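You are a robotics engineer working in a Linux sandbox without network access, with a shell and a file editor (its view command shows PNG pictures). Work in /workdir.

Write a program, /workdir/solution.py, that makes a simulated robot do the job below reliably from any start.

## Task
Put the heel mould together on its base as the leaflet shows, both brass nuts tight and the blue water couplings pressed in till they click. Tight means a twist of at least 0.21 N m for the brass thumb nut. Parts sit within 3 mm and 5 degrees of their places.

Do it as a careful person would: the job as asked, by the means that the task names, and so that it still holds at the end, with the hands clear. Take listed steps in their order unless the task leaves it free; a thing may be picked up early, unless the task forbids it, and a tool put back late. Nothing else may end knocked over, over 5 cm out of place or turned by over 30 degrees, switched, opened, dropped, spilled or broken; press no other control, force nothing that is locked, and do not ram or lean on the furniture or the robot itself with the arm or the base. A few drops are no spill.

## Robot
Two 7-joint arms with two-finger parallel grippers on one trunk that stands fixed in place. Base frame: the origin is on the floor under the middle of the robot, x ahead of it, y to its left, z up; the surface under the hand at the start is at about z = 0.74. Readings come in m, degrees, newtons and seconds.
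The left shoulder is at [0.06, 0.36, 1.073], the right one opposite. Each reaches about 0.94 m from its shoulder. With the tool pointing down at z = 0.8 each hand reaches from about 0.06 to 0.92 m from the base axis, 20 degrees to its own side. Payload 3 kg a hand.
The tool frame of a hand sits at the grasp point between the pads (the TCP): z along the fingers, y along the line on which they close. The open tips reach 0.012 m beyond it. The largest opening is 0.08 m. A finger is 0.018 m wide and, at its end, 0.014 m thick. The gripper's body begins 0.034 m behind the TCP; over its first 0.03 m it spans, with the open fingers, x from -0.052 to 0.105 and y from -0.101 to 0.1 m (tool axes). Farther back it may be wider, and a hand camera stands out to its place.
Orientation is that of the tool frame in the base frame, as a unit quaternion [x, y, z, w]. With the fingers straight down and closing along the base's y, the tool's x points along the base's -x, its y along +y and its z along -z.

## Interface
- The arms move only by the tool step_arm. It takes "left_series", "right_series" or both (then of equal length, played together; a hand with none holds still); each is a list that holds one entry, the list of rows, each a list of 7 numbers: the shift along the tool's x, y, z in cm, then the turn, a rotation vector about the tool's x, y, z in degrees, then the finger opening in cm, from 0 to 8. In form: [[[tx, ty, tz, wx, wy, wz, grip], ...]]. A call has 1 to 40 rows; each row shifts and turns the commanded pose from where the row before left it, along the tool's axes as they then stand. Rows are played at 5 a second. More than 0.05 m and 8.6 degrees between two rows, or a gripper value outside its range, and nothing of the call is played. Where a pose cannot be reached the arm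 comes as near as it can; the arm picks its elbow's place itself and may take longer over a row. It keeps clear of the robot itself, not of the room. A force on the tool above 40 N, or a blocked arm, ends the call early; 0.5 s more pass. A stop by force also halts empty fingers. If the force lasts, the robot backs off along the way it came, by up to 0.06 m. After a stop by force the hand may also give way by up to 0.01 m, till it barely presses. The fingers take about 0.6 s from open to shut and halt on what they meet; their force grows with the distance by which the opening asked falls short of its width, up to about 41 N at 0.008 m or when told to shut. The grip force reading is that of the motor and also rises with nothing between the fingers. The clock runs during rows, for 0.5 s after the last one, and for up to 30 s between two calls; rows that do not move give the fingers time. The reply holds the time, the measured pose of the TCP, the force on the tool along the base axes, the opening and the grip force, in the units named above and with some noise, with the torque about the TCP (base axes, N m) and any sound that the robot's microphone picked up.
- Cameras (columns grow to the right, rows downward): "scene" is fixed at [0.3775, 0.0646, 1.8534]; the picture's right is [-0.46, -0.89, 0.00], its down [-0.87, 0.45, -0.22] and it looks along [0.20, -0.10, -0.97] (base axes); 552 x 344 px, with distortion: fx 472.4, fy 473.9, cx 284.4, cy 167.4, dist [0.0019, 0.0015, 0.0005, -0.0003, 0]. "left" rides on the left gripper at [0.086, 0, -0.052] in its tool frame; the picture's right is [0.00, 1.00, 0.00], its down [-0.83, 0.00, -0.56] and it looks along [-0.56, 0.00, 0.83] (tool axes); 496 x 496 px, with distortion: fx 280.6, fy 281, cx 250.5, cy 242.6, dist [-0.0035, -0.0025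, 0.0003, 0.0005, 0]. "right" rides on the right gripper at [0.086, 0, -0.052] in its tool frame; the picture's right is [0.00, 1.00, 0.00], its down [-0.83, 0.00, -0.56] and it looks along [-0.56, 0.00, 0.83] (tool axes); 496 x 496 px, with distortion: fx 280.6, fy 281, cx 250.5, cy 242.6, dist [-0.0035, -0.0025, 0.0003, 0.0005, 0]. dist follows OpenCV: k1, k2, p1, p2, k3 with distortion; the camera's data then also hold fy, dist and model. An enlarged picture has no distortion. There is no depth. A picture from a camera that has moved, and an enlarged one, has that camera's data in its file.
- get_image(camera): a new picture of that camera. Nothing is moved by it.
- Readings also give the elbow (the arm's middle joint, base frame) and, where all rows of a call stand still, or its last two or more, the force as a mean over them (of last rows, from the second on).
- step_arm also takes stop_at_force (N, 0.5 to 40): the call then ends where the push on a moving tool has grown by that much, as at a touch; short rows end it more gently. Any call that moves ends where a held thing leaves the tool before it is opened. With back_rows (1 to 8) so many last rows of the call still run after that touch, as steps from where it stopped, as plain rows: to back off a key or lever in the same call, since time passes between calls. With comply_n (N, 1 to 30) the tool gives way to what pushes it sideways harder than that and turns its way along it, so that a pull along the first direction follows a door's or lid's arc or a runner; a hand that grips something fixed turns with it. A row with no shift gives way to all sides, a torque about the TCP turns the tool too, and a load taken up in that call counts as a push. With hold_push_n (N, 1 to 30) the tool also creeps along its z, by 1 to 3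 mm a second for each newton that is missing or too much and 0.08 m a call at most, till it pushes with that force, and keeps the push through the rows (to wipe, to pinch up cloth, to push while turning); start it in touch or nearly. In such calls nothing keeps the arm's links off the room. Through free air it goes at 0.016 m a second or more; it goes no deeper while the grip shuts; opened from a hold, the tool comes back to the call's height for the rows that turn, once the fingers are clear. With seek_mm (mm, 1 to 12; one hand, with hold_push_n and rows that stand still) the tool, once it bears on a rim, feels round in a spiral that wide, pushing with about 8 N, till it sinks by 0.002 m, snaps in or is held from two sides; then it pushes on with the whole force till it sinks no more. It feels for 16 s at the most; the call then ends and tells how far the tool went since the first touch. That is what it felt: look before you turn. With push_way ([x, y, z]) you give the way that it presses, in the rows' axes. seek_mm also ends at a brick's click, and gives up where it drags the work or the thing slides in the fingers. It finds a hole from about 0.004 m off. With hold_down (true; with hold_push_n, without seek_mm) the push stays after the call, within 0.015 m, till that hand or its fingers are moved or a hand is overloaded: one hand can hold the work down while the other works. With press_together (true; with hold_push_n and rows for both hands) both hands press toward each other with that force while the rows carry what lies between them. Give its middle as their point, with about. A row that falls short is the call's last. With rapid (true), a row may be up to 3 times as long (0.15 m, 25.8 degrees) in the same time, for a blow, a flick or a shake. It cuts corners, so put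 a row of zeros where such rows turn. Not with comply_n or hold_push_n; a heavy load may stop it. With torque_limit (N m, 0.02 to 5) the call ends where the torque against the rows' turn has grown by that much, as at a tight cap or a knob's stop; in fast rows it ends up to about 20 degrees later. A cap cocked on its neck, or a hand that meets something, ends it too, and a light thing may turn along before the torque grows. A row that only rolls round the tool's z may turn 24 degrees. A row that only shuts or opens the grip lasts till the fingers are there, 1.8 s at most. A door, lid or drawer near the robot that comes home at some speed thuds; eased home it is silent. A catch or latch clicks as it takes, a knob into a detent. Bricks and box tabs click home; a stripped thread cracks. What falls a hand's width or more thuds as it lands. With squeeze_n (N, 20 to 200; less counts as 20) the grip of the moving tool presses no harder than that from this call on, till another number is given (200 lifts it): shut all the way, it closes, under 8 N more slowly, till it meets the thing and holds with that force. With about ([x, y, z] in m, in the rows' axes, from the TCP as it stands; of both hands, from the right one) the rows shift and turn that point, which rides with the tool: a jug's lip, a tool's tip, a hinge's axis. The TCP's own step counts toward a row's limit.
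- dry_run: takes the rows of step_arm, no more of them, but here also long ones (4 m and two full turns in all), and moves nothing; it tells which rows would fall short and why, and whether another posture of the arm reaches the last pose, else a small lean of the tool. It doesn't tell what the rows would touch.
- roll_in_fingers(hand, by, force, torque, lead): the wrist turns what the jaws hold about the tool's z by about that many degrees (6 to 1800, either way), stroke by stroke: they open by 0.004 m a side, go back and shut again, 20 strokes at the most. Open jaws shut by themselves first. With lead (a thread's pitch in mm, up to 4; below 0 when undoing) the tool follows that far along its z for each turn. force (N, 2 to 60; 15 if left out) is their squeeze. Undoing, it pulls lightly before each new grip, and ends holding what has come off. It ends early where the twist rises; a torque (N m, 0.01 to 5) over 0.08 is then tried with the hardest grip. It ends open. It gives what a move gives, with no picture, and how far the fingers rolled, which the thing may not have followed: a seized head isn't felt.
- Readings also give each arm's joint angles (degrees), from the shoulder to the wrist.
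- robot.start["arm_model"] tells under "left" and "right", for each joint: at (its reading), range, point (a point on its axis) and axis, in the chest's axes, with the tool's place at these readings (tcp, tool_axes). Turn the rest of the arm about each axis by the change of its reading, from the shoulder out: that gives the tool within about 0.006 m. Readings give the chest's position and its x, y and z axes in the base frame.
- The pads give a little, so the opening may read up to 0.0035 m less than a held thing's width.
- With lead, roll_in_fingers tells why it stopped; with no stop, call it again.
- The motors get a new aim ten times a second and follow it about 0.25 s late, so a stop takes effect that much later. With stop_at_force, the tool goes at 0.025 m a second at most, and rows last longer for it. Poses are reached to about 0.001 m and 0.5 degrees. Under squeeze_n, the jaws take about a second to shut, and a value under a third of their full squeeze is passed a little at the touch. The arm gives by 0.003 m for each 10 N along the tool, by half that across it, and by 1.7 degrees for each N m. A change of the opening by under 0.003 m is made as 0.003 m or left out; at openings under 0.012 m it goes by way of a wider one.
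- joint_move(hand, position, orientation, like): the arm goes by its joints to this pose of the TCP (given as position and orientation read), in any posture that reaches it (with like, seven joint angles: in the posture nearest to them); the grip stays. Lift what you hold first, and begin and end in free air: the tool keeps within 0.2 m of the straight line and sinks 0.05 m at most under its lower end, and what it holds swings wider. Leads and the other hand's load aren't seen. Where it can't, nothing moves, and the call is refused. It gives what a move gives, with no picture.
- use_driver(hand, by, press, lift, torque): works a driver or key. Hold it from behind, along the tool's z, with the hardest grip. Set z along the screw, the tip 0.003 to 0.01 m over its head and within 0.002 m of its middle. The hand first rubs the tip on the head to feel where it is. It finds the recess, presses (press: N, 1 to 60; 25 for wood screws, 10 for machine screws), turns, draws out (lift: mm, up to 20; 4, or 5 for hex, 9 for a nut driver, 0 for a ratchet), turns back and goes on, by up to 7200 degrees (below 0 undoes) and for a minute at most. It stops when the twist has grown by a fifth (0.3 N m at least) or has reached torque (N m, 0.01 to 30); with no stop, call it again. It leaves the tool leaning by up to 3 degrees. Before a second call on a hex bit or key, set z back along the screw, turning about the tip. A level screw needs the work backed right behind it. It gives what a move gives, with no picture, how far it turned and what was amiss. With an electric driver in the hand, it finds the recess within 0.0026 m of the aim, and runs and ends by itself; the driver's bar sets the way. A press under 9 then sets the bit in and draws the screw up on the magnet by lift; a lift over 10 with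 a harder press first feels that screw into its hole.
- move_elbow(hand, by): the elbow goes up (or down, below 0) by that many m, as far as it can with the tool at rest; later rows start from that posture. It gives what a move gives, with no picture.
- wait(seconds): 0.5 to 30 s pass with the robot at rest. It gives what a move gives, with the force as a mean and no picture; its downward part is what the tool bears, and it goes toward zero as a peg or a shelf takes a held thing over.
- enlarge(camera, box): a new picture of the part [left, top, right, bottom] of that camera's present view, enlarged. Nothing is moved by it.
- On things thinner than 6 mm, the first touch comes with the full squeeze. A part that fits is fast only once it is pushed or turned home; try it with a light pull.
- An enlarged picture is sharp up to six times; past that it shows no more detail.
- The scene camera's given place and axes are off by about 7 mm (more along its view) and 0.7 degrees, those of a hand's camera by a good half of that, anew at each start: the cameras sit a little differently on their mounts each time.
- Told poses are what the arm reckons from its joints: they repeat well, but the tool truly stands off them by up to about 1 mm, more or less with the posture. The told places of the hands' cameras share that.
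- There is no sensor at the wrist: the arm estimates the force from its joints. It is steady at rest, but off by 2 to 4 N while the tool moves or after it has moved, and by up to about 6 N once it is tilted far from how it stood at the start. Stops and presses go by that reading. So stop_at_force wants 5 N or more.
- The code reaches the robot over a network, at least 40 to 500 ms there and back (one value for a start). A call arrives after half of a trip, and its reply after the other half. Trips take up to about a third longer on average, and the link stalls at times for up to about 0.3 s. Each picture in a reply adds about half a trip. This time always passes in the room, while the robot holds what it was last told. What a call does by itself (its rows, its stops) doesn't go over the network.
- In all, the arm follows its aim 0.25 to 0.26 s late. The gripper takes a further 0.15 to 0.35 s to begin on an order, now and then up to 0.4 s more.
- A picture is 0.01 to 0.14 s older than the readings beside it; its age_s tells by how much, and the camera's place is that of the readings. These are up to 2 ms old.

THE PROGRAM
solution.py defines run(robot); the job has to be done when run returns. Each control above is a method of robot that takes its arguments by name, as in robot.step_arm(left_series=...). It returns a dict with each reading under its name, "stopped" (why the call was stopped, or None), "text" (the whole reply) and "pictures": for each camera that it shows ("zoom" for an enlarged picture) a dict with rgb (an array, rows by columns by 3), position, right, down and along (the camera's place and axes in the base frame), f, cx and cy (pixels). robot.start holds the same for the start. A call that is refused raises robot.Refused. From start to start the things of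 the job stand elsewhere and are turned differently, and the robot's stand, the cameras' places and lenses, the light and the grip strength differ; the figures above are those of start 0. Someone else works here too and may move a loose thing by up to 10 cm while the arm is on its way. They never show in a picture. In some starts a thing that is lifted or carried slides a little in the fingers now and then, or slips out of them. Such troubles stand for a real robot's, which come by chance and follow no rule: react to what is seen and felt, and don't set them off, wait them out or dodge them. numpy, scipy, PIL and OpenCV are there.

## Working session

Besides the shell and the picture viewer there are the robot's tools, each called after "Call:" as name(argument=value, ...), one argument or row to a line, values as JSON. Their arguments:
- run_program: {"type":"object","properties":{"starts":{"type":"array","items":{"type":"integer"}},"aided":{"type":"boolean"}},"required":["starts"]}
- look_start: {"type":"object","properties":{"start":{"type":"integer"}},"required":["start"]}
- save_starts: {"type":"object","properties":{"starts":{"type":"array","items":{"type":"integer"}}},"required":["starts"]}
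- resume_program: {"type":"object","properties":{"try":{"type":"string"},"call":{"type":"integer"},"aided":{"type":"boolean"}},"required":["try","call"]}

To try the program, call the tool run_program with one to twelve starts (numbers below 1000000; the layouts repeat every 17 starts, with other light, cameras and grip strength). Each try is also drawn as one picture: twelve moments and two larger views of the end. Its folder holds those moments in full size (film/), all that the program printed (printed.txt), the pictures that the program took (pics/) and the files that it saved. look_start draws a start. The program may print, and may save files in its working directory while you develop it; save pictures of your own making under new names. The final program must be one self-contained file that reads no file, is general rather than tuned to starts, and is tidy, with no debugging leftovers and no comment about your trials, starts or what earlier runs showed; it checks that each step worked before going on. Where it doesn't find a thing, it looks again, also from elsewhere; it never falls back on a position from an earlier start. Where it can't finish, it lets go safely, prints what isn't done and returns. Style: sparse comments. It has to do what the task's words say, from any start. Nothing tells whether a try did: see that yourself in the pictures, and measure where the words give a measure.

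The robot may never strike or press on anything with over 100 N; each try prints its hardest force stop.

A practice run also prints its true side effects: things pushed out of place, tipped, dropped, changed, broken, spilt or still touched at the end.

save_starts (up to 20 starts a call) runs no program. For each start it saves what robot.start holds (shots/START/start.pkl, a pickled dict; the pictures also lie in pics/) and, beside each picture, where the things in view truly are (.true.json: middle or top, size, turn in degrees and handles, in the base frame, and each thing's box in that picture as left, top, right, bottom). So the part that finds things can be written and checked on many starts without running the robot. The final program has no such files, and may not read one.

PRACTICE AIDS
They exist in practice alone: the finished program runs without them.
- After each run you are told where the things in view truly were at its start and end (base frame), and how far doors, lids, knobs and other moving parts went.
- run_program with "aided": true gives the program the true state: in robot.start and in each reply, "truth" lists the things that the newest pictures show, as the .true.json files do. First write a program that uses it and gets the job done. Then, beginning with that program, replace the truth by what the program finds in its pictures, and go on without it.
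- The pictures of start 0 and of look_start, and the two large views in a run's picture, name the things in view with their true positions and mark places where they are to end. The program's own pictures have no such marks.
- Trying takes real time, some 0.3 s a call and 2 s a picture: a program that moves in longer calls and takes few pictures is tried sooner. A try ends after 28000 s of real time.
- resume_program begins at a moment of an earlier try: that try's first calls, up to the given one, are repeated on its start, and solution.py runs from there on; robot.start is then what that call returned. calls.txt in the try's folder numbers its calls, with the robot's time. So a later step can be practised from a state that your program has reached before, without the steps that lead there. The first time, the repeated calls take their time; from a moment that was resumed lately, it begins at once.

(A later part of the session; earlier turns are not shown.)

```bash
cd /workdir && cat src/a_geom.py src/a_note.py src/b_parts.py
```

```text
"""Assembles the two-cavity heel mould. Parts are found by fitting edge models to the hand cameras' pictures."""
import collections
import functools
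import itertools

import cv2
import numpy as np
from scipy.optimize import least_squares
from scipy.spatial import ConvexHull
from scipy.spatial.transform import Rotation

MM = 1e-3
X, Y, Z = np.eye(3)
MAT, GREY, DARK, BRASS, COPPER, BLUE, WOOD = range(7)


def unit(v):
    v = np.asarray(v, float)
    return v / np.maximum(np.linalg.norm(v, axis=-1, keepdims=True), 1e-12)


def turn(axis, degrees):
    return Rotation.from_rotvec(unit(axis) * np.radians(degrees)).as_matrix()


def rotvec(R):
    return Rotation.from_matrix(R).as_rotvec()


def angle(a, b):
    return float(np.degrees(np.arccos(np.clip(unit(a) @ unit(b), -1, 1))))


def heading(v):
    return float(np.degrees(np.arctan2(v[1], v[0])))


def level(degrees):
    return np.array([np.cos(np.radians(degrees)), np.sin(np.radians(degrees)), 0.0])


def wrap(degrees):
    return (degrees + 180) % 360 - 180


def grid(*ticks):
    return np.stack(np.meshgrid(*ticks, indexing='ij'), -1).reshape(-1, len(ticks)).astype(float)


def corners(lo, hi):
    return grid(*zip(lo, hi))


def circle(r, z, at, n):
    t = np.arange(n) * 2 * np.pi / n
    return np.c_[at[0] + r * np.cos(t), at[1] + r * np.sin(t), 0 * t + z]


def ramp(x, zero, one):
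    return np.clip((x - zero) / (one - zero), 0, 1)


def swing(a, b):
    """The shortest rotation that takes direction a to b."""
    axis = np.cross(a, b)
    if np.linalg.norm(axis) < 1e-9:
        axis = np.cross(a, X if abs(unit(a)[0]) < 0.9 else Y)
    return turn(axis, angle(a, b))


class Pose:
    def __init__(self, R=None, p=(0, 0, 0)):
        self.R = np.eye(3) if R is None else np.asarray(R, float)
        self.p = np.array(p, float)

    def __matmul__(self, other):
        return Pose(self.R @ other.R, self.R @ other.p + self.p)

    def __call__(self, points):
        return np.asarray(points, float) @ self.R.T + self.p

    def inv(self):
        return Pose(self.R.T, -self.R.T @ self.p)

    def local(self, points):
        return (np.asarray(points, float) - self.p) @ self.R

    def shifted(self, d):
        return Pose(self.R, self.p + d)

    def turned(self, R, pivot):
        return Pose(R @ self.R, pivot + R @ (self.p - pivot))

    def twisted(self, twist, pivot):
        return self.turned(Rotation.from_rotvec(twist[3:]).as_matrix(), pivot).shifted(twist[:3])


class Shape:
    """Solids, surface points and visible edges of a thing; given in mm, kept in m."""

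    def __init__(self, name='', pitch=2.5):
        self.name, self.pitch = name, pitch
        self.boxes, self.lathes, self.bores, self.tubes, self.pieces = [], [], [], [], []
        self.points, self.tangents, self.skin, self.normals = np.zeros((4, 0, 3))
        self.stuff = np.zeros(0, int)

    def spread(self, length, least=2):
        n = max(least, int(round(length / self.pitch)))
        return (np.arange(n) + 0.5) / n

    def edge(self, points, tangents):
        self.points = np.vstack([self.points, points * MM])
        self.tangents = np.vstack([self.tangents, np.broadcast_to(tangents, points.shape)])
        return self

    def line(self, a, b):
        d = np.subtract(b, a)
        return self.edge(a + np.outer(self.spread(np.linalg.norm(d)), d), unit(d))

    def ring(self, r, z, at=(0, 0), arc=(0, 360)):
        t = np.radians(arc[0] + self.spread(r * np.radians(arc[1] - arc[0]), 10) * (arc[1] - arc[0]))
        return self.edge(np.c_[at[0] + r * np.cos(t), at[1] + r * np.sin(t), 0 * t + z], np.c_[-np.sin(t), np.cos(t), 0 * t])

    def frame(self, x, y, z):
        for s in (-1, 1):
            self.line((-x, s * y, z), (x, s * y, z)).line((s * x, -y, z), (s * x, y, z))
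        return self

    def posts(self, x, y, z0, z1):
        for s, t in itertools.product((-1, 1), repeat=2):
            self.line((s * x, t * y, z0), (s * x, t * y, z1))
        return self

    def coat(self, points, normals, stuff):
        self.skin = np.vstack([self.skin, points * MM])
        self.normals = np.vstack([self.normals, np.broadcast_to(normals, points.shape)])
        self.stuff = np.r_[self.stuff, np.full(len(points), stuff)]
        return self

    def box(self, a, b, stuff=GREY):
        lo, hi = np.minimum(a, b), np.maximum(a, b)
        self.boxes.append((lo * MM, hi * MM))
        self.pieces.append(corners(lo, hi) * MM)
        for axis, (end, sign) in itertools.product(range(3), ((lo, -1), (hi, 1))):
            ticks = [[end[i]] if i == axis else lo[i] + self.spread(hi[i] - lo[i]) * (hi[i] - lo[i]) for i in range(3)]
            self.coat(grid(*ticks), sign * np.eye(3)[axis], stuff)
        return self

    def lathe(self, profile, stuff, at=(0, 0), rings=(), tubes=()):
        """A turned body from (radius, height) pairs; rings and tubes index its visible rims and flanks."""
        r, z = np.array(profile, float).T
        self.lathes.append((np.array(at) * MM, r * MM, z * MM))
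        self.pieces.append(np.vstack([circle(a * 1.01, b, at, 16) for a, b in profile]) * MM)
        closed = np.vstack([(0, z[0]), profile, (0, z[-1])])
        for a, b in zip(closed, closed[1:]):
            out, up = unit((b[1] - a[1], a[0] - b[0]))
            for radius, height in a + np.outer(self.spread(np.linalg.norm(b - a), 1), b - a):
                n = 4 * len(self.spread(radius * np.pi / 2))
                self.coat(circle(radius, height, at, n), circle(out, up, (0, 0), n), stuff)
        for i in rings:
            self.ring(r[i], z[i], at)
        self.tubes += [(np.array(at) * MM, r[i] * MM, (z[i] + self.spread(z[i + 1] - z[i]) * (z[i + 1] - z[i])) * MM)
                       for i in tubes]
        return self

    def bore(self, profile, at=(0, 0)):
        r, z = np.array(profile, float).T
        self.bores.append((np.array(at) * MM, r * MM, z * MM))
        return self

    def done(self, rests=(0,), period=0):
        """rests: the tilts in which it can lie; period: the turn about z that leaves it unchanged, 0 if any does."""
        outer = self.inside(self.skin - 0.2 * MM * self.normals) & ~self.inside(self.skin + 0.2 * MM * self.normals)
        order = np.random.default_rng(0).permutation(np.flatnonzero(outer))
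        self.skin, self.normals, self.stuff = self.skin[order], self.normals[order], self.stuff[order]
        self.hull = np.vstack(self.pieces)
        self.middle = (self.hull.min(0) + self.hull.max(0)) / 2
        self.radius = np.linalg.norm(self.hull - self.middle, axis=1).max()
        self.rests = [turn(Y, rest) if np.isscalar(rest) else rest for rest in rests]
        self.period, self.play = period, (10 if period else 5) * MM
        bulk = self.middle + grid(*[np.linspace(-0.48, 0.48, 20)] * 3) * np.ptp(self.hull, axis=0)
        self.centre = bulk[self.inside(bulk)].mean(0) * (period == 360, 0, 1)
        return self

    def inside(self, p, skin=0.0):
        def within(at, r, z, s):
            near = (p[..., 2] > z[0] + s) & (p[..., 2] < z[-1] - s) & (np.abs(p[..., 1] - at[1]) < r.max() - s)
            q = p[near]
            near[near] = np.hypot(q[:, 0] - at[0], q[:, 1] - at[1]) < np.interp(q[:, 2], z, r) - s
            return near
        hit = np.zeros(p.shape[:-1], bool)
        for lo, hi in self.boxes:
            hit |= ((p > lo + skin) & (p < hi - skin)).all(-1)
        for body in self.lathes:
            hit |= within(*body, skin)
        for body in self.bores:
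            hit &= ~within(*body, -skin)
        return hit

    def outline(self, eye):
        """Edge points and their tangents, with the flanks of round bodies as seen from the eye."""
        points, tangents = [self.points], [self.tangents]
        for at, r, z in self.tubes:
            d = eye[:2] - at
            if np.linalg.norm(d) > 2 * r:
                for a in np.arctan2(d[1], d[0]) + np.array([-1, 1]) * np.arccos(r / np.linalg.norm(d)):
                    points.append(np.c_[0 * z + at[0] + r * np.cos(a), 0 * z + at[1] + r * np.sin(a), z])
                    tangents.append(np.outer(0 * z + 1, Z))
        return np.vstack(points), np.vstack(tangents)

    def resting(self, R, spot, floor):
        """The pose with this attitude, the middle over the spot and the lowest point on the floor."""
        middle = R @ self.middle
        return Pose(R, (spot[0] - middle[0], spot[1] - middle[1], floor - (self.hull @ R[2]).min()))

    def copies(self, pose):
        """The poses in which it looks the same."""
        return [pose @ Pose(turn(Z, degrees)) for degrees in range(0, 360, self.period or 15)]

    def nearest(self, pose, like):
        """Of those, the one closest to another."""
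        if not self.period:
            return Pose(swing(like.R[:, 2], pose.R[:, 2]) @ like.R, pose.p)
        return max(self.copies(pose), key=lambda copy: np.trace(copy.R.T @ like.R))

    def apart(self, a, b):
        """How far two poses differ, in mm and degrees."""
        a = self.nearest(a, b)
        return np.linalg.norm(a(self.middle) - b(self.middle)) / MM, np.degrees(np.linalg.norm(rotvec(a.R @ b.R.T)))


def note(*words):
    print(*[np.round(w, 2) if isinstance(w, (float, np.floating)) else w for w in words])


TABLE = 0.74
HOLE_Y, PORT_Y, BUSH_Y, STUD_Y = 32.4, 64, 96, 128
PLATE_Z = 83.6
SIDES = (turn(Y, 90), turn(Y, -90), turn(X, 90), turn(X, -90))


def make_base():
    s = Shape('base', 4).box((-45, -150, 0), (45, 150, 20), DARK).frame(45, 150, 20).box((-28, -3, 20), (28, 3, 32.4), DARK)
    for k in (-1, 1):
        s.box((k * 27.4, -82, 20), (k * 35.4, 82, 32.4), DARK).box((-28, k * 76, 20), (28, k * 82, 32.4), DARK)
        for x, z in ((27.4, 20), (28.9, 32.4), (33.9, 32.4)):
            s.line((k * x, -72, z), (k * x, 72, z))
        s.ring(8.25, 20, (0, k * HOLE_Y)).bore([(8.25, 6), (8.25, 20.5)], (0, k * HOLE_Y))
        s.lathe([(12, 20), (12, 32.5)], BRASS, (0, k * BUSH_Y), (1,), (0,)).ring(8.05, 32.5, (0, k * BUSH_Y))
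        s.bore([(7.2, 6), (7.2, 31.2), (8.2, 32.8)], (0, k * BUSH_Y))
        s.lathe([(9, 20), (9, PLATE_Z)], GREY, (0, k * STUD_Y), (1,), (0,))
        s.lathe([(4, PLATE_Z), (4, 110), (3, 111.6)], GREY, (0, k * STUD_Y), (2,), (0,))
        s.ring(4.9, 21.2, (-33, k * 138)).ring(4.9, 21.2, (33, k * 138))
    return s.done(period=180)


def make_plate():
    s = Shape('cover plate', 4).box((-26, -143, 0), (26, 143, 12)).frame(26, 143, 12).frame(26, 143, 0)
    for k in (-1, 1):
        for y, r in ((HOLE_Y, 5.75), (BUSH_Y, 7.3), (STUD_Y, 4.7)):
            s.ring(r, 12, (0, k * y)).bore([(r, -1), (r, 13)], (0, k * y))
        s.lathe([(8.8, 12), (8.8, 16)], BLUE, (0, k * PORT_Y), (0, 1)).ring(4.8, 16, (0, k * PORT_Y))
        s.bore([(4.05, -1), (4.05, 15), (4.9, 16.3)], (0, k * PORT_Y))
    return s.done(period=180)


def make_cavity():
    """The open face is toward +x."""
    s = Shape('cavity block').box((-14.5, -27, 0), (14.5, 27, 52)).posts(14.5, 27, 0, 52)
    s.bore([(8.5, -1), (8.5, 10), (5, 11), (6, 20), (21.5, 46), (21.5, 53)], (14.5, 0))
    for z, r, depth in ((0, 8.5, 10), (52, 21.5, 46)):
        s.line((-14.5, -27, z), (-14.5, 27, z)).ring(r, z, (14.5, 0), (90, 270))
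        for k in (-1, 1):
            s.line((-14.5, k * 27, z), (14.5, k * 27, z)).line((14.5, k * 27, z), (14.5, k * r, z))
            s.line((14.5, k * r, z), (14.5, k * r, depth))
    return s.done((0, 180, *SIDES), 360)


def make_leaflet():
    """The foot edge lies along y; the sheet leans back toward +x."""
    s, up = Shape('leaflet', 8), turn(Y, -58) @ X
    s.line((0, -210, 2), (0, 210, 2)).coat(np.array([up * t + Y * y for t, y in grid((4, 12), range(-205, 206, 10))]), Z, GREY)
    for k in (-1, 1):
        s.line(k * 210 * Y, k * 210 * Y + 150 * up)
    for t in range(0, 310, 3):
        s.boxes.append((np.array([t * up[0], -211, 0]) * MM, np.array([(t + 3) * up[0] + 1, 211, (t + 3) * up[2]]) * MM))
    s.pieces = [corners(*box) for box in s.boxes] + [corners((0.16, -0.211, 0), (0.2, 0.211, 0.26))]
    s.hull, s.middle, s.radius, s.boxes = np.vstack(s.pieces), np.zeros(3), 0.25, []
    return s


BASE, PLATE, CAVITY, LEAFLET = make_base(), make_plate(), make_cavity(), make_leaflet()
RACK = Shape('rack', 4).box((-22, -82, 0), (22, 82, 26), WOOD).frame(22, 82, 26).frame(22, 82, 0).done(period=180)
PIN = (Shape('core pin', 2).lathe([(7, 0), (7.9, 1.5), (7.9, 23.6), (7, 24.6)], DARK, rings=(1, 2, 3), tubes=(1,))
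       .lathe([(1.8, 24.6), (1.8, 35), (1, 36)], GREY, tubes=(0,)).done((0, 90)))
LOCK = (Shape('locking block').box((-7, -27, 0), (7, 27, 42), BRASS).frame(7, 27, 42).frame(7, 27, 0).posts(7, 27, 0, 42)
        .done((0, SIDES[0], SIDES[2]), 180))
SEAT = (Shape('seat core').lathe([(19, 0), (21, 2), (21, 5.4)], DARK, rings=(0,))
        .lathe([(24, 5.4), (24, 15.5), (23.1, 16.5)], DARK, rings=(0, 1, 2), tubes=(0,))
        .ring(7.5, 16.5).ring(6.5, 0).bore([(6.5, -1), (6.5, 15.5), (7.7, 16.8)]).done((0, 180, 90)))
PILLAR = Shape('guide pillar').lathe([(5, 0), (7, 3), (7, 93), (5, 96)], GREY, rings=(0, 3), tubes=(1,)).done((0, 90))
NUT = (Shape('thumb nut', 2).lathe([(8.8, 0), (8.8, 7.8)], BRASS, rings=(0,), tubes=(0,))
       .lathe([(15.2, 7.8), (15.2, 17.8), (14, 19)], BRASS, rings=(0, 1, 2), tubes=(0,))
       .ring(5.1, 19).ring(5.1, 0).bore([(5.1, -1), (5.1, 20)]).done((0, 180, 90, 50.5)))
SPRUE = (Shape('sprue bush', 2).lathe([(4, 0), (5.15, 2), (5.15, 20.2)], COPPER, rings=(0,), tubes=(1,))
         .lathe([(11, 20.2), (11, 32.2), (10, 33.4)], COPPER, rings=(0, 1, 2), tubes=(0,))
         .ring(2.9, 33.4).bore([(2.9, 25), (2.9, 34)]).done((0, 180, 90, 72)))
COUPLING = (Shape('water coupling', 2).lathe([(2.9, 0), (3.85, 1.4), (3.85, 11)], BRASS, rings=(0, 2), tubes=(1,))
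            .lathe([(8.5, 11), (8.5, 27.1), (6.8, 29)], BLUE, rings=(0, 1, 2), tubes=(0,))
            .lathe([(4.4, 29), (4.4, 33.5), (3.4, 35)], BRASS, rings=(0, 2), tubes=(0,)).done((90, 0, 180)))


def hand_pieces(opening):
    """Convex pieces of the gripper in its own frame: four of the fingers, then body, sensor box, camera and wrist."""
    w, pieces = opening / MM / 2, []
    for k in (-1, 1):
        knuckle = corners((-9.3, k * (w + 6), -6), (9.3, k * (w + 14.5), -5))
        pieces.append(np.vstack([knuckle, corners((-8.8, k * w, -5.5), (8.8, k * (w + 13), 12))]))
        pieces.append(np.vstack([knuckle, corners((-10.5, k * (w + 11), -35), (10.5, k * (w + 26.5), -24))]))
    pieces += [corners((-22, -104, -100), (22, 104, -32.5)), corners((-54, -19.5, -85), (-20, 19.5, -42.5)),
               corners((-13, -13, -27), (13, 13, -1)) @ turn(Y, -34.2).T + (86, 0, -52),
               np.vstack([corners((80, -7, -77), (84, 7, -64)), corners((20, -7, -102), (24, 7, -89))]),
               corners((-35, -112, -140), (35, 112, -100)),
               np.vstack([circle(52, z, (0, 0), 12) for z in (-102, -260)])]
    return [piece * MM for piece in pieces]


class Slot:
    """A part's place on its host. entry: the height over it from which the part is guided;
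    aside: how far outward it comes down; shorts: the heights over it at which it may be let go."""

    def __init__(self, shape, host, y, z, entry, yaw=0, aside=0, shorts=(0,)):
        self.shape, self.host, self.entry, self.shorts = shape, host, entry * MM, shorts
        self.local, self.aside = Pose(turn(Z, np.sign(y) * yaw), (0, y * MM, z * MM)), np.sign(y) * aside * MM * Y
        self.name = shape.name if y == 0 else f'{shape.name} at {y:+.0f} mm'


def pair(shape, host, y, *sizes, **more):
    return [Slot(shape, host, k * y, *sizes, **more) for k in (1, -1)]


STEPS = [pair(PIN, BASE, HOLE_Y, 6, 14, shorts=(0, 3, 6)),
         pair(CAVITY, BASE, HOLE_Y - 14.5, 20, 22, 90), pair(CAVITY, BASE, HOLE_Y + 14.5, 20, 52, -90, 2),
         pair(LOCK, BASE, 68.8, 20, 52, 90, 2), pair(SEAT, BASE, HOLE_Y, 66.6, 5.4),
         pair(PILLAR, BASE, BUSH_Y, 6, 26.5), [Slot(PLATE, BASE, 0, PLATE_Z, 28)], pair(NUT, PLATE, STUD_Y, 12, 16),
         pair(SPRUE, PLATE, HOLE_Y, -8.2, 20.2, shorts=(0, 4, 8)), pair(COUPLING, PLATE, PORT_Y, 5, 11, shorts=(0, 4))]
```

```bash
cd /workdir && cat src/c_arm.py
```

```text
DOWN = np.diag([-1.0, 1.0, -1.0])
OPEN = 0.08


class Trouble(Exception):
    """A step did not go as planned."""


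def attitude(yaw, lean=0.0):
    """Fingers down, the camera toward the robot at yaw 0; a lean over 0 lifts the camera's side."""
    return turn(Z, yaw) @ turn(Y, lean) @ DOWN


class Arm:
    def __init__(self, robot, state, side):
        self.robot, self.state, self.side = robot, state, side
        model = state['arm_model'][side]
        self.shoulder = np.add(state['chest position'], model['point'][0])
        sense = -np.sign(np.dot(model['axis'][6], model['tool_axes'][2]))
        self.rolls = np.sort(sense * np.array(model['range'][6]))
        self.grip, self.aim = OPEN, self.pose
        picture = state['pictures'][side]
        camera = np.transpose([picture['right'], picture['down'], picture['along']])
        self.lens = self.pose.inv() @ Pose(Rotation.from_matrix(camera).as_matrix(), picture['position'])
        self.mount = Pose()

    def read(self, name):
        return np.array(self.state[f'{self.side}_{name}'], float)

    @property
    def pose(self):
        return Pose(Rotation.from_quat(self.read('orientation')).as_matrix(), self.read('position'))

    def call(self, control, **arguments):
        reply = getattr(self.robot, control)(**arguments)
        self.state.update({k: v for k, v in reply.items() if k != 'pictures'})
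        return reply

    def act(self, control, **arguments):
        """A control that moves the hand by itself."""
        reply = self.call(control, hand=self.side, **arguments)
        self.aim = self.pose
        return reply

    def split(self, pose):
        """The tool's tilt and its yaw, counted the way round that the last joint allows."""
        tilt = swing(-Z, pose.R[:, 2])
        middle = heading(pose.p - self.shoulder) + self.rolls.mean()
        return rotvec(tilt), middle + wrap(heading(-tilt.T @ pose.R[:, 0]) - middle)

    def posture(self, R, p):
        """For many tool poses: how awkward each is (inf if out of reach), and points in the wrist and forearm."""
        z = R[..., 2]
        wrist = flange = p - 0.207 * z - self.shoulder
        for _ in range(5):
            span = np.linalg.norm(wrist, axis=1, keepdims=True)
            out = wrist / span
            up = unit(Z - out * out[:, 2:])
            drop = np.arccos(np.clip((0.3928 ** 2 + span ** 2 - 0.3266 ** 2) / (2 * 0.3928 * span), -1, 1)) + np.radians(12.1)
            forearm = out * np.cos(drop) - up * np.sin(drop)
            back = unit(z * (forearm * z).sum(1, keepdims=True) - forearm)
            wrist = flange + 0.088 * back
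        span = np.linalg.norm(wrist, axis=1)
        bend = np.degrees(np.arccos(np.clip((forearm * z).sum(1), -1, 1)))
        roll = np.degrees(np.arctan2((R[..., 1] * back).sum(1), (R[..., 0] * back).sum(1)))
        roll = np.abs(wrap(roll - self.rolls.mean())) - np.ptp(self.rolls) / 2
        near = np.linalg.norm((p - self.shoulder)[:, :2], axis=1)
        cost = 1.5 * ramp(span, 0.68, 0.716) + ramp(bend, 30, 12) + ramp(roll, -35, -8) + ramp(near, 0.42, 0.3) + \
            2 * ramp(-p[:, 1] * np.sign(self.shoulder[1]), 0, 0.3)
        cost[(span > 0.716) | (bend < 12) | (bend > 150) | (roll > -8) | (near < 0.3)] = np.inf
        bulge = unit(np.cross(z, forearm)) * np.sign(self.shoulder[1])
        return cost, self.shoulder + np.stack([wrist - a * forearm + b * bulge for a in (0, 0.08, 0.16) for b in (0, 0.075)], 1)

    def between(self, a, b, step=0.04, bend=8.0):
        (tilt_a, yaw_a), (tilt_b, yaw_b) = self.split(a), self.split(b)
        turning = np.hypot(yaw_b - yaw_a, np.degrees(np.linalg.norm(tilt_b - tilt_a)))
        n = int(np.ceil(max(np.linalg.norm(b.p - a.p) / step, turning / bend, 1)))
        return [Pose(Rotation.from_rotvec(tilt_a + t * (tilt_b - tilt_a)).as_matrix() @ attitude(yaw_a + t * (yaw_b - yaw_a)),
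                     a.p + t * (b.p - a.p)) for t in np.arange(1, n + 1) / n]

    def rows(self, stops, step=0.04, bend=8.0):
        rows, at = [], self.aim
        for stop in stops:
            for pose in self.between(at, stop, step, bend):
                move, at = at.inv() @ pose, pose
                rows.append([*(move.p * 100), *np.degrees(rotvec(move.R)), self.grip * 100])
        return np.array(rows).tolist()

    def play(self, rows, end, **options):
        """Rows start from the commanded pose, which is not told: it is reckoned, and drawn toward the readings."""
        for i in range(0, len(rows), 40):
            reply = self.call('step_arm', **{self.side + '_series': [rows[i:i + 40]]}, **options)
            if reply['stopped']:
                break
        miss = np.r_[self.pose.p - end.p, rotvec(self.pose.R @ end.R.T)]
        lost = reply['stopped'] or 'hold_push_n' in options or np.linalg.norm(miss[:3]) > 6 * MM
        self.aim = self.pose if lost else end.twisted(0.25 * miss, end.p)
        return reply

    def look(self, point, span):
        """An enlarged picture about the point, that wide there."""
        picture = self.state['pictures'][self.side]
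        q = (self.pose @ self.lens @ self.mount).local(point)
        size = np.array(picture['rgb'].shape[1::-1]) - 1
        half = np.clip(span / 2 * picture['f'] / q[2], size.min() / 12 + 1, size.min() / 2)
        middle = np.clip(np.array([picture['cx'], picture['cy']]) + picture['f'] * q[:2] / q[2], half, size - half)
        return self.view(*(middle - half), *(middle + half))

    def view(self, *box):
        return View(self.robot.enlarge(camera=self.side, box=[int(v) for v in box])['pictures']['zoom'], self)

    def aiming(self, point, distance, R):
        """The tool pose in which the camera looks straight at the point."""
        return Pose(R, point - R @ self.lens(distance * Z))

    def go(self, *stops, step=0.04, **options):
        return self.play(self.rows(stops, step), stops[-1], **options)

    def can(self, *stops):
        """Whether the robot says that it reaches all of these in turn."""
        try:
            reply = self.robot.dry_run(**{self.side + '_series': [self.rows(stops, 0.25, 40)]})
        except self.robot.Refused as refusal:
            note('  dry refused', refusal)
            return False
        if 'fall short' in reply['text']:
            note('  dry', reply['text'][:200])
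        return 'fall short' not in reply['text']

    def stay(self, n=2, **options):
        return self.go(*[self.aim] * n, **options)

    def open(self, width):
        self.grip = float(np.clip(width, 0, OPEN))
        self.stay(3)

    def press(self, force, rows=10, **options):
        """Pushes straight down, however the tool leans."""
        return self.stay(rows, hold_push_n=force, push_way=(-self.aim.R[2]).tolist(), **options)

    @property
    def width(self):
        return float(self.read('gripper_width'))

    @property
    def home(self):
        k = np.sign(self.shoulder[1])
        return Pose(attitude(k * 20), (0.45, k * 0.5, TABLE + 0.38))
```

```bash
cd /workdir && cat src/d_sight.py
```

```text
class Relief:
    """A map of the heights of things, in cells of a millimetre."""
    LOW, SIZE = (0.1, -0.75), (1050, 1500)

    def __init__(self, things=(), clutter=None):
        self.map = np.zeros(self.SIZE, np.float32)
        pieces = [thing.pose(piece) for thing in things for piece in thing.shape.pieces]
        for piece in sorted(pieces, key=lambda p: p[:, 2].max()):
            cells = ((piece[:, :2] - self.LOW) / MM * 8)[:, ::-1].astype(np.int32)
            cv2.fillConvexPoly(self.map, cv2.convexHull(cells), float(piece[:, 2].max() - TABLE), shift=3)
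        if clutter is not None:
            self.map = np.maximum(self.map, clutter)
        self.maps = {0: self.map}

    def cells(self, points):
        return tuple(np.clip((points[..., i] - (self.LOW[i] - MM / 2)) / MM, 0, self.SIZE[i] - 1).astype(np.int32) for i in (0, 1))

    def grown(self, margin):
        if margin not in self.maps:
            self.maps[margin] = cv2.dilate(self.map, disc(margin) if margin < 8 else np.ones((2 * margin + 1,) * 2, np.uint8))
        return self.maps[margin]

    def gap(self, points, margin=0):
        """How high the points are over whatever lies within the margin (mm) of them."""
        return points[..., 2] - TABLE - self.grown(margin)[self.cells(points)]


Relief.BARE = Relief()


def disc(r):
    return (np.hypot(*np.mgrid[-r:r + 1, -r:r + 1]) <= r + 0.3).astype(np.uint8)


def materials(rgb):
    """For each pixel, how well its colour suits each kind of stuff."""
    r, g, b = cv2.split(np.log(cv2.GaussianBlur(rgb.astype(np.float32), (0, 0), 0.8) + 6))
    warm, cold = r - g, b - g
    hue, strength = np.degrees(np.arctan2(-cold, warm)), np.hypot(warm, cold)
    blue = ramp(cold + 0.45 * warm, 0.28, 0.4)
    mat = ramp(warm, -0.08, -0.15) * ramp(cold, 0.02, 0.08) * (1 - blue)
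    grey = ramp(np.abs(warm), 0.16, 0.09) * ramp(np.abs(cold - 0.05), 0.32, 0.2)
    usual = np.median(g[mat > 0.5]) if (mat > 0.5).sum() > 2000 else np.log(90)
    dark = np.maximum(grey * ramp(g - usual, 0.35, 0.0), ramp(g - usual, -0.5, -0.8) * ramp(cold, -0.25, -0.1) * (1 - blue))
    mat *= ramp(g - usual, -1.15, -0.85)
    brass = ramp(hue, 56, 64) * ramp(hue, 140, 120) * ramp(strength, 0.12, 0.3)
    copper = ramp(hue, 54, 46) * ramp(hue, -10, 8) * ramp(strength, 0.1, 0.22)
    wood = ramp(hue, 38, 46) * ramp(hue, 72, 64) * ramp(strength, 0.12, 0.22)
    return (np.stack([mat, grey, dark, brass, copper, blue, wood]) * 255).astype(np.uint8)


class View:
    """A picture of a hand camera, with what is needed to match models to it."""

    def __init__(self, picture, arm):
        self.arm, self.rgb = arm, picture['rgb']
        axes = np.transpose([picture['right'], picture['down'], picture['along']])
        self.told = Pose(Rotation.from_matrix(axes).as_matrix(), picture['position'])
        self.f, self.centre = picture['f'], np.array([picture['cx'], picture['cy']])
        self.size = np.array(self.rgb.shape[1::-1])
        self.log = cv2.GaussianBlur(np.log(self.rgb.astype(np.float32) + 14), (0, 0), 1.0)
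        self.stuff = materials(self.rgb)
        self.hand = np.full(self.rgb.shape[:2], 9, np.float32)
        for piece in hand_pieces(float(arm.read('gripper_width')))[:5]:
            self.cover((arm.lens @ arm.mount).local(piece))
        self.slopes = {}

    def cover(self, piece):
        """Notes that a convex piece, given in the camera's frame, hides what lies behind it."""
        front = np.maximum(piece, (-9, -9, 0.02))
        pixels = self.centre + self.f * (front[:, None, :2] + corners((-1.5, -1.5), (1.5, 1.5)) * MM) / front[:, None, 2:]
        hull = cv2.convexHull(pixels.reshape(-1, 2).astype(np.int32))
        self.hand = np.minimum(self.hand, cv2.fillConvexPoly(np.full_like(self.hand, 9), hull, float(front[:, 2].mean())))

    @property
    def camera(self):
        return self.told @ self.arm.mount

    def pixel(self, points, camera=None):
        q = (camera or self.camera).local(points)
        return self.centre + self.f * q[..., :2] / np.maximum(q[..., 2:], 0.01)

    def find(self, points):
        """The points' rows and columns, and which of them are in the picture and not behind the fingers."""
        q = self.camera.local(points).astype(np.float32)
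        scale = self.f / np.maximum(q[..., 2], 0.01)
        col, row = ((q[..., i] * scale + (self.centre[i] + 0.5)).astype(np.int32) for i in (0, 1))
        seen = (col > 3) & (row > 3) & (col < self.size[0] - 4) & (row < self.size[1] - 4)
        row, col = row * seen, col * seen
        return row, col, seen & (q[..., 2] < self.hand[row, col])

    def edges(self, slack):
        """For eight directions, how strong an edge runs that way within so many pixels."""
        if slack not in self.slopes:
            gx, gy = cv2.Sobel(self.log, cv2.CV_32F, 1, 0) / 8, cv2.Sobel(self.log, cv2.CV_32F, 0, 1) / 8
            a, b, total = (gx * gx - gy * gy).sum(2), (2 * gx * gy).sum(2), (gx * gx + gy * gy).sum(2)
            weight = ramp(np.sqrt(total), 0.02, 0.075) / np.maximum(total, 1e-9)
            maps = [ramp(-(a * np.cos(t) + b * np.sin(t)) * weight, 0.0, 0.9) * ramp(-(a * np.cos(t) + b * np.sin(t)) / np.maximum(total, 1e-9), 0.5, 0.8)
                    for t in np.arange(8) * np.pi / 4]
            self.slopes[slack] = np.stack([cv2.dilate((m * 255).astype(np.uint8), disc(slack)) for m in maps])
        return self.slopes[slack]


RAY = np.r_[0.5, 1, 1.7, 2.6, 4:30:2, 30:160:5] * MM


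class Sight:
    """The edges and surface points of a thing that one view can show."""

    def __init__(self, shape, pose, view, relief=None, most=400):
        self.view, eye = view, view.camera.p

        def exposed(points):
            ray = points[:, None] + unit(pose.local(eye) - points)[:, None] * RAY[RAY < 2 * shape.radius + 0.002, None]
            ok = ~shape.inside(ray, 0.15 * MM).any(1)
            if relief is not None:
                world = pose(points)
                ok &= (relief.gap(world[:, None] + unit(eye - world)[:, None] * RAY[4:, None]) > -MM).all(1)
                ok &= view.find(world)[2]
            return ok
        points, tangents = shape.outline(pose.local(eye))
        keep = np.flatnonzero(exposed(points))
        self.share = max(1.0, len(keep) / most)
        keep = keep[(np.arange(min(most, len(keep))) * self.share).astype(int)]
        self.points, self.tangents = points[keep], tangents[keep]
        facing = (unit(pose.local(eye) - shape.skin) * shape.normals).sum(1)
        mirror = (shape.stuff <= GREY) & (shape.normals @ pose.R[2] < 0.6)
        keep = np.flatnonzero((facing > 0.35) & ~mirror)[:most // 2]
        keep = keep[exposed(shape.skin[keep])]
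        self.skin, self.stuff = shape.skin[keep], shape.stuff[keep]

    def match(self, pose, reach):
        """Searches across each edge: gives the points, the way across, how far off the edge lies and how clear it is."""
        points, along = pose(self.points), self.tangents @ pose.R.T
        rays = points - self.view.camera.p
        across, pixel = unit(np.cross(rays, along)), np.linalg.norm(rays, axis=1).mean() / self.view.f
        reach = max(reach, 1.8 * pixel)
        steps = np.arange(-int(reach / pixel) - 2, int(reach / pixel) + 3) * pixel
        profile = 0
        for aside in (-1.5, 0, 1.5):
            at = self.view.pixel((points + along * aside * pixel)[:, None] + across[:, None] * steps[:, None]).astype(np.float32)
            profile = profile + cv2.remap(self.view.log, at[..., 0], at[..., 1], cv2.INTER_LINEAR, borderMode=cv2.BORDER_REPLICATE)
        slope = np.linalg.norm(profile[:, 2:] - profile[:, :-2], axis=2) / 6
        before, peak, after = slope[:, :-2], slope[:, 1:-1], slope[:, 2:]
        merit = np.minimum(peak, 0.1) * (peak > before) * (peak >= after) * np.exp(-(steps[2:-2] / reach) ** 2)
        best = np.arange(len(points)), merit.argmax(1)
        bend = np.minimum((before - 2 * peak + after)[best], -1e-9)
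        miss = steps[2:-2][best[1]] + pixel * np.clip((before - after)[best] / bend / 2, -0.5, 0.5)
        clear = ramp(peak[best], 0.012, 0.05) * (merit[best] > 0) * self.view.find(points)[2]
        return points, across, miss, clear


def sights(shape, pose, views, relief, most=400):
    near = [v for v in views if v.find(pose(shape.skin[:40]))[2].any() or shape.radius > 0.06]
    found = [Sight(shape, pose, view, relief, most) for view in near]
    return [s for s in found if len(s.points) >= 8]


def refine(shape, pose, views, relief, doubt, reaches=(2, 1.3, 0.8, 0.5), axes=np.eye(3)):
    """Pulls a pose onto the pictures' edges. doubt: how far off it may be, in mm along and degrees about the axes."""
    seen, pivot, moved = sights(shape, pose, views, relief), pose(shape.middle), np.zeros(6)
    frame = np.kron(np.eye(2), axes)
    prior = frame @ np.diag(1 / np.r_[np.multiply(doubt[:3], MM), np.radians(doubt[3:])] ** 2) @ frame.T
    for reach in reaches if seen else ():
        points, across, miss, clear = map(np.concatenate, zip(*(s.match(pose, reach * MM) for s in seen)))
        rows, step = np.c_[across, np.cross(points - pivot, across)], np.zeros(6)
        for _ in range(4):
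            weight = clear / (1 + ((miss - rows @ step) / (max(0.15, reach / 3) * MM)) ** 2) / (0.5 * MM) ** 2
            step = np.linalg.solve(rows.T * weight @ rows + prior, rows.T * weight @ miss - prior @ moved)
        pose, pivot, moved = pose.twisted(step, pivot), pivot + step[:3], moved + step
    return pose


class Verdict(collections.namedtuple('Verdict', 'edges colours weight')):
    @property
    def good(self):
        return self.edges > 0.42 and self.colours > 0.55


def judge(shape, pose, views, relief, slack=0.45):
    """The share of the edges and of the colours that the pictures bear out, and the weight of that evidence."""
    edges, colours, seen = [np.zeros(0)], [np.zeros(0)], sights(shape, pose, views, relief)
    for sight in seen:
        _, _, miss, clear = sight.match(pose, 2 * slack * MM)
        edges.append(clear * np.exp(-0.5 * (miss / (slack * MM)) ** 2))
        row, col, ok = sight.view.find(pose(sight.skin))
        colours.append(sight.view.stuff[sight.stuff, row, col][ok] / 255)
    edges, colours = np.concatenate(edges), np.concatenate(colours)
    edge, colour = edges.sum() / (len(edges) + 3), (colours.sum() + 1.5) / (len(colours) + 3)
    length = len(edges) * shape.pitch / max(1, len(seen))
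    return Verdict(edge, colour, (edge - 0.3 + 0.6 * (colour - 0.75)) * np.sqrt(length))


def scan(shape, pose, shifts, views, relief, most=48):
    """A rough score of the pose under each of the shifts."""
    edges, colours = np.zeros((2, 2, len(shifts)))
    centre = pose.shifted(shifts[len(shifts) // 2])
    for sight in sights(shape, centre, views, relief, most):
        view, points = sight.view, centre(sight.points)
        way = view.pixel(points + 1e-4 * sight.tangents @ pose.R.T) - view.pixel(points)
        bins = np.round(np.arctan2(way[:, 1], way[:, 0]) * 8 / np.pi).astype(int) % 8
        slack = int(np.clip(round(1.1 * MM * view.f / np.linalg.norm(centre.p - view.camera.p)), 1, 9))
        for total, points, maps, layer in ((edges, sight.points, view.edges(slack), bins),
                                           (colours, sight.skin, view.stuff, sight.stuff)):
            row, col, ok = view.find(pose(points) + shifts[:, None])
            total += (maps[layer, row, col] * ok).sum(1) / 255, ok.sum(1)
    return edges[0] / (edges[1] + most / 4) + 0.6 * (colours[0] + 1) / (colours[1] + 2)
```

```bash
cd /workdir && cat src/e_bench.py
```

```text
CELL = 2 * MM
FLAT = (4, 4, 0.3, 0.1, 0.1, 6)
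LOOSE = (3, 3, 3, 3, 3, 6)
COUNTS = {RACK: 2, PLATE: 1, PIN: 2, CAVITY: 4, LOCK: 2, SEAT: 2, PILLAR: 2, NUT: 2, SPRUE: 2, COUPLING: 2}
MAIN_STUFF = {CAVITY: GREY, SEAT: DARK, LOCK: BRASS, NUT: BRASS, SPRUE: COPPER, COUPLING: BLUE, PIN: DARK, PILLAR: GREY}


class Thing:
    def __init__(self, shape, pose):
        self.shape, self.pose, self.slot = shape, pose, None

    @property
    def middle(self):
        return self.pose(self.shape.middle)


def from_above(views, layers, height):
    """The mean of the views' layers on a level plane, and how many views show each cell."""
    size = (Relief.SIZE[1] // 2, Relief.SIZE[0] // 2)
    total = np.zeros((*size[::-1], 2), np.float32)
    for view, (layer, valid) in zip(views, layers):
        camera = view.camera
        lens = np.c_[view.f * np.eye(3)[:, :2], np.r_[view.centre, 1]]
        H = lens @ np.c_[camera.R[1] * CELL, camera.R[0] * CELL, camera.local(np.r_[Relief.LOW, TABLE + height * MM])]
        total += cv2.warpPerspective(np.dstack([layer * valid, valid]).astype(np.float32), H, size, flags=cv2.WARP_INVERSE_MAP | cv2.INTER_LINEAR)
    return total[..., 0] / np.maximum(total[..., 1], 0.5), total[..., 1]


def tints(views, stuff):
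    return [(view.stuff[stuff] / 255, view.hand > 1) for view in views]


def peaks(image, apart, least, most=30):
    """The places (in m) of the highest local maxima of a map made by from_above."""
    rows, cols = np.nonzero((image >= cv2.dilate(image, disc(apart))) & (image > least))
    found = []
    for i in np.argsort(-image[rows, cols]):
        place = Relief.LOW + CELL * np.array([rows[i], cols[i]])
        if len(found) < most and all(np.linalg.norm(place - other) > apart * CELL for other in found):
            found.append(place)
    return found


def slabs(views, stuff, width, length, height, yaws, most):
    """Rough poses of oblongs of one colour on the mat."""
    tint, mat = from_above(views, tints(views, stuff), height)[0], from_above(views, tints(views, MAT), height)[0]
    half = int(np.hypot(width, length) / 4 + 12)
    cells, scores = grid(range(-half, half + 1), range(-half, half + 1), [0]) * 2, []
    for yaw in yaws:
        out = (np.abs(cells @ turn(Z, yaw))[:, :2] - (width / 2, length / 2)).max(1).reshape(2 * half + 1, -1)
        inner, halo = (out < 0) / (out < 0).sum(), ((out > 2) & (out < 16)) / ((out > 2) & (out < 16)).sum()
        scores.append(cv2.filter2D(tint, -1, inner - halo) + 0.3 * cv2.filter2D(mat, -1, halo - inner))
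    found = peaks(np.max(scores, 0), 30, 0.4, most)
    return [Pose(turn(Z, yaws[np.argmax(np.array(scores)[(slice(None), *np.round((p - Relief.LOW) / CELL).astype(int))])]), (*p, TABLE))
            for p in found]


def square(reach, step, heights=(0,)):
    ticks = np.arange(-int(reach / step), int(reach / step) + 1) * step
    return grid(ticks, ticks, heights) * MM


def settle(shape, pose, views, relief, reach=6, turns=(0,), doubt=FLAT):
    """A search about a rough pose, then a fine fit."""
    shifts, tries = square(reach, 1.5 if reach < 10 else 2), []
    for degrees in turns:
        turned = pose.turned(turn(Z, degrees), pose(shape.middle))
        score = scan(shape, turned, shifts, views, relief, most=48 if shape.radius < 0.06 else 150)
        tries.append((score.max(), turned.shifted(shifts[score.argmax()])))
    return refine(shape, max(tries, key=lambda t: t[0])[1], views, relief, doubt)


def calibrate(views, base):
    """Finds how each camera truly sits on its hand, from where the base appears in its pictures."""
    arms, bare = list({view.arm.side: view.arm for view in views}.values()), Relief()
    views = [v for v in views if v.find(base(BASE.points))[2].mean() > 0.3]
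    spread = np.tile([3, 3, 3, 6, 6, 6, 0.6, 0.6, 0.6], len(arms))

    def unpack(x):
        own = dict(zip(arms, x[3:].reshape(-1, 9) * MM))
        return (Pose(turn(Z, x[2]) @ first.R, first.p + (x[0] * MM, x[1] * MM, 0)),
                {arm: Pose().twisted(own[arm][:6], np.zeros(3)) for arm in arms}, {arm: own[arm][6:] for arm in arms})

    def misses(x):
        pose, mounts, bias = unpack(x)
        off = np.concatenate([((v.pixel(pose(marks) + bias[v.arm], v.told @ mounts[v.arm]) - seen) * scale).ravel()
                              for v, marks, seen, scale in sightings]) / 0.4
        return np.r_[np.sign(off) * np.sqrt(4 * np.log1p(off ** 2 / 4)), x[3:] / spread]

    first, x = base, np.zeros(3 + len(spread))
    for reach, turns, doubt in ((16, (-2, 0, 2), (4, 4, 3, 0.4, 0.4, 2)), (4.5, (0,), (2, 2, 1, 0.2, 0.2, 1)),
                                (0, (0,), (1, 1, 0.5, 0.1, 0.1, 0.3))):
        sightings = []
        for view in views:
            pose = settle(BASE, base, [view], bare, reach, turns, doubt)
            if judge(BASE, pose, [view], bare, 0.7).edges > 0.4:
                shown = BASE.points[view.find(pose(BASE.points))[2]]
                marks = shown.mean(0) + np.outer((-1, 1), Y * shown[:, 1].std())
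                scale = np.linalg.norm(pose(marks[0]) - view.camera.p) / view.f / MM
                sightings.append((view, marks, view.pixel(pose(marks)), scale))
        if min(sum(s[0].arm is arm for s in sightings) for arm in arms) < 4:
            raise Trouble('the base is not seen well enough to calibrate the cameras')
        x = least_squares(misses, x).x
        base, mounts, _ = unpack(x)
        for arm in arms:
            arm.mount = mounts[arm]
    note('calibrate', len(sightings), len(views), x[3:].round(1), np.abs(misses(x)[:4 * len(sightings)]).mean() * 0.4)
    return base


def silhouette(view, things, grow=2):
    mask = np.zeros(view.rgb.shape[:2], np.uint8)
    for thing in things:
        for piece in thing.shape.pieces:
            points = thing.pose(piece)
            if view.camera.local(points)[:, 2].min() > 0.01:
                cv2.fillConvexPoly(mask, cv2.convexHull(view.pixel(points).astype(np.int32)), 1)
    depth = (view.camera.p[2] - TABLE) / max(0.3, -view.camera.R[2, 2])
    return cv2.dilate(mask, disc(min(20, int(grow * MM * view.f / depth) + 1))) > 0


def blends_in(thing, views, layers):
    """The share of a thing's surroundings that has its own colour."""
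    around = [np.zeros(1)]
    for view, (layer, valid) in zip(views, layers):
        if view.find(thing.middle)[2]:
            around.append(layer[silhouette(view, [thing], 6) & ~silhouette(view, [thing], 2) & valid])
    return np.concatenate(around).mean()


def best_views(views, point, most):
    """Those that show the point largest, and not at their rim."""
    around = point + corners((-8, -8, 0), (8, 8, 0)) * MM
    shown = [v for v in views if v.find(around)[2].all()]
    return sorted(shown, key=lambda v: np.linalg.norm(point - v.camera.p) / v.f)[:most]


class Bench:
    """What is known to stand on the table."""

    def __init__(self):
        self.things, self.base = [], None
        self.clutter = None
        self.top = np.ones((Relief.SIZE[0] // 2, Relief.SIZE[1] // 2), np.uint8)

    def add(self, shape, pose):
        self.things.append(Thing(shape, pose))
        return self.things[-1]

    def all(self, shape):
        return [thing for thing in self.things if thing.shape is shape]

    def missing(self):
        return [shape for shape, count in COUNTS.items() if len(self.all(shape)) < count]

    def relief(self, *but):
        return Relief([thing for thing in self.things if thing not in but], self.clutter)

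    def solids(self, *but):
        return Relief([thing for thing in self.things if thing not in but])

    def overlaps(self, shape, pose, *but):
        skin = pose(shape.skin[:200])
        for thing in self.things:
            if thing not in but and np.linalg.norm(thing.middle - skin[0]) < thing.shape.radius + 2 * shape.radius:
                if thing.shape.inside(thing.pose.local(skin), 1.2 * MM).mean() > 0.04:
                    return True
        return False

    def find_large(self, shape, views, yaws):
        """Adds the racks or the plate."""
        (width, length, _), height = np.ptp(shape.hull, axis=0) / MM, shape.boxes[0][1][2] / MM
        relief, found = self.solids(), []
        for pose in slabs(views, shape.stuff[0] if shape is RACK else GREY, width, length, height, yaws, 6):
            pose = settle(shape, pose, views, relief, 7, (-2, 0, 2))
            found.append((judge(shape, pose, views, relief, 0.7), pose))
        for verdict, pose in sorted(found, key=lambda f: -f[0].weight):
            if verdict.edges > 0.42 and len(self.all(shape)) < COUNTS[shape] and not self.overlaps(shape, pose):
                note('found', shape.name, pose.p.round(4), heading(pose.R[:, 0]), *verdict)
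                self.add(shape, pose)

    def map_table(self, views):
        mat = from_above(views, tints(views, MAT), 0)[0] > 0.7
        _, labels, stats, _ = cv2.connectedComponentsWithStats(cv2.erode(mat.astype(np.uint8), disc(2)))
        rows, cols = np.nonzero(labels == 1 + stats[1:, cv2.CC_STAT_AREA].argmax())
        self.top = cv2.fillConvexPoly(np.zeros_like(self.top), cv2.convexHull(np.c_[cols, rows].astype(np.int32)), 1)

    def on_table(self, points, margin=0):
        cells = np.clip(np.round((points[..., :2] - Relief.LOW) / CELL).astype(int), 0, np.array(self.top.shape) - 1)
        return (cv2.erode(self.top, disc(margin // 2)) if margin else self.top)[cells[..., 0], cells[..., 1]] > 0

    def map_clutter(self, views):
        """Whatever is not mat and not a known thing is taken to fill all the room that the pictures leave it."""
        layers = [(view.stuff[MAT] < 100, (view.hand > 1) & ~silhouette(view, self.things, 4)) for view in views]
        clutter, standing = np.zeros(self.top.shape, np.float32), None
        for height in range(5, 80, 10):
            share, count = from_above(views, layers, height)
            filled = cv2.morphologyEx(((share > 0.8) & (count > 0.9) & (self.top > 0)).astype(np.uint8), cv2.MORPH_OPEN, disc(3))
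            standing = cv2.dilate(filled, disc(8)) if standing is None else standing
            clutter[(filled & standing) > 0] = (height + 10) * MM
        self.clutter = cv2.resize(clutter, Relief.SIZE[::-1], interpolation=cv2.INTER_NEAREST)

    def identify(self, shape, spot, views, relief, rests, floors=(0,), reach=12, but=()):
        """The pose of a part near the spot that the pictures bear out best, with their verdict."""
        views, tries = best_views(views, np.r_[spot[:2], TABLE + 0.015 + max(floors) * MM], 4), []
        shifts = square(reach, 2, sorted(floors))
        for rest in rests if views else ():
            upright = abs(rest[2, 2]) > 0.99
            yaws = np.arange(0, shape.period if upright else 360, np.degrees(4.5 * MM / shape.radius))
            scored = []
            for yaw in yaws if len(yaws) else [0]:
                pose = shape.resting(turn(Z, yaw) @ rest, spot, TABLE)
                score = scan(shape, pose, shifts, views[:3], relief if max(floors) == 0 else Relief.BARE)
                scored += [(score[i], yaw, pose.shifted(shifts[i])) for i in np.argsort(-score)[:1 + 4 * (len(floors) > 1)]]
            chosen = []
            for score, yaw, pose in sorted(scored, key=lambda s: -s[0]):
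                if score > 0.7 and len(chosen) < 3 and all(abs(wrap(yaw - other)) > 25 or len(floors) > 1 for other in chosen):
                    chosen.append(yaw)
                    raised = (pose(shape.hull)[:, 2].min() - TABLE) > 2 * MM
                    pose = refine(shape, pose, views, relief, LOOSE if raised else FLAT)
                    if self.on_table(pose(shape.middle)) and not self.overlaps(shape, pose, *but):
                        verdict = judge(shape, pose, views, relief, 0.6)
                        tries.append((verdict._replace(weight=verdict.weight - 0.5 * (rest is not shape.rests[0])), pose))
        return max(tries, key=lambda t: t[0].weight, default=(Verdict(0, 0, -9), None))

    def find_parts(self, views):
        """Adds missing parts that the views show: on the mat first, then on top of other things."""
        for rack in self.all(RACK) if PILLAR in self.missing() else ():
            relief = self.solids()
            for end in (-1, 1):
                pose = rack.pose @ Pose(p=(0, end * 0.06, 0.004))
                seen = best_views(views, pose(PILLAR.middle), 5)
                if seen and not self.overlaps(PILLAR, pose, rack):
                    pose = refine(PILLAR, pose, seen, relief, (1, 1, 1, 1, 1, 1))
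                    verdict = judge(PILLAR, pose, seen, relief, 0.7)
                    note('  pillar?', pose.p.round(4), *verdict)
                    if verdict.edges > 0.4 and PILLAR in self.missing():
                        self.add(PILLAR, pose)
        for wide in (False, True):
            for shape in MAIN_STUFF:
                if shape in self.missing():
                    self.find_kind(shape, views, wide)

    def find_kind(self, shape, views, wide):
        stuff, relief = MAIN_STUFF[shape], self.solids()
        hiding = [t for t in self.things if not wide or t.shape is LEAFLET or (t.shape.stuff == stuff).mean() > 0.5]
        masks = [silhouette(view, hiding) for view in views]
        layers = [(view.stuff[stuff] / 255 * ~mask, (view.hand > 1) & ~mask) for view, mask in zip(views, masks)]
        tall, size = np.ptp(shape.hull[:, 2]) / MM, min(shape.radius, 0.03) / CELL
        heights = range(8, 130, 12) if wide else (12,) if shape is PILLAR else (0.9 * tall, 0.5 * tall)
        tints_ = [from_above(views, layers, height)[0] for height in heights]
        blobs = np.max([cv2.GaussianBlur(t, (0, 0), size / 3) - cv2.GaussianBlur(t, (0, 0), size * 1.2) * 1.5 for t in tints_], 0)
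        found = []
        for spot in peaks(blobs * self.top, max(5, int(size / 2)), 0.12, 3 + 3 * (COUNTS[shape] - len(self.all(shape)))):
            options = [self.identify(shape, spot, views, relief, shape.rests if wide else shape.rests[:1])]
            under = -relief.gap(np.r_[spot, TABLE] + square(8, 4)).min() / MM
            if wide and 3 < under < 120:
                options.append(self.identify(shape, spot, views, relief, shape.rests, np.arange(max(3, under - 30), under + 3, 3), 10))
            verdict, pose = options[0]
            if not wide and verdict.weight > 0:
                options.append(self.identify(shape, pose(shape.middle), views, relief, shape.rests[1:], reach=8))
            verdict, pose = max(options, key=lambda t: t[0].weight)
            if pose is not None:
                found.append((verdict, pose))
        for verdict, pose in sorted(found, key=lambda f: -f[0].weight):
            if not self.overlaps(shape, pose):
                lost = blends_in(Thing(shape, pose), views, layers)
                good = verdict.good and verdict.weight > 2.2 and lost < 0.35 and shape in self.missing()
                note('found' if good else '  no', shape.name, pose(shape.middle).round(4), int(angle(pose.R[:, 2], Z)), *verdict, lost, wide)
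                if good:
                    self.add(shape, pose)
```

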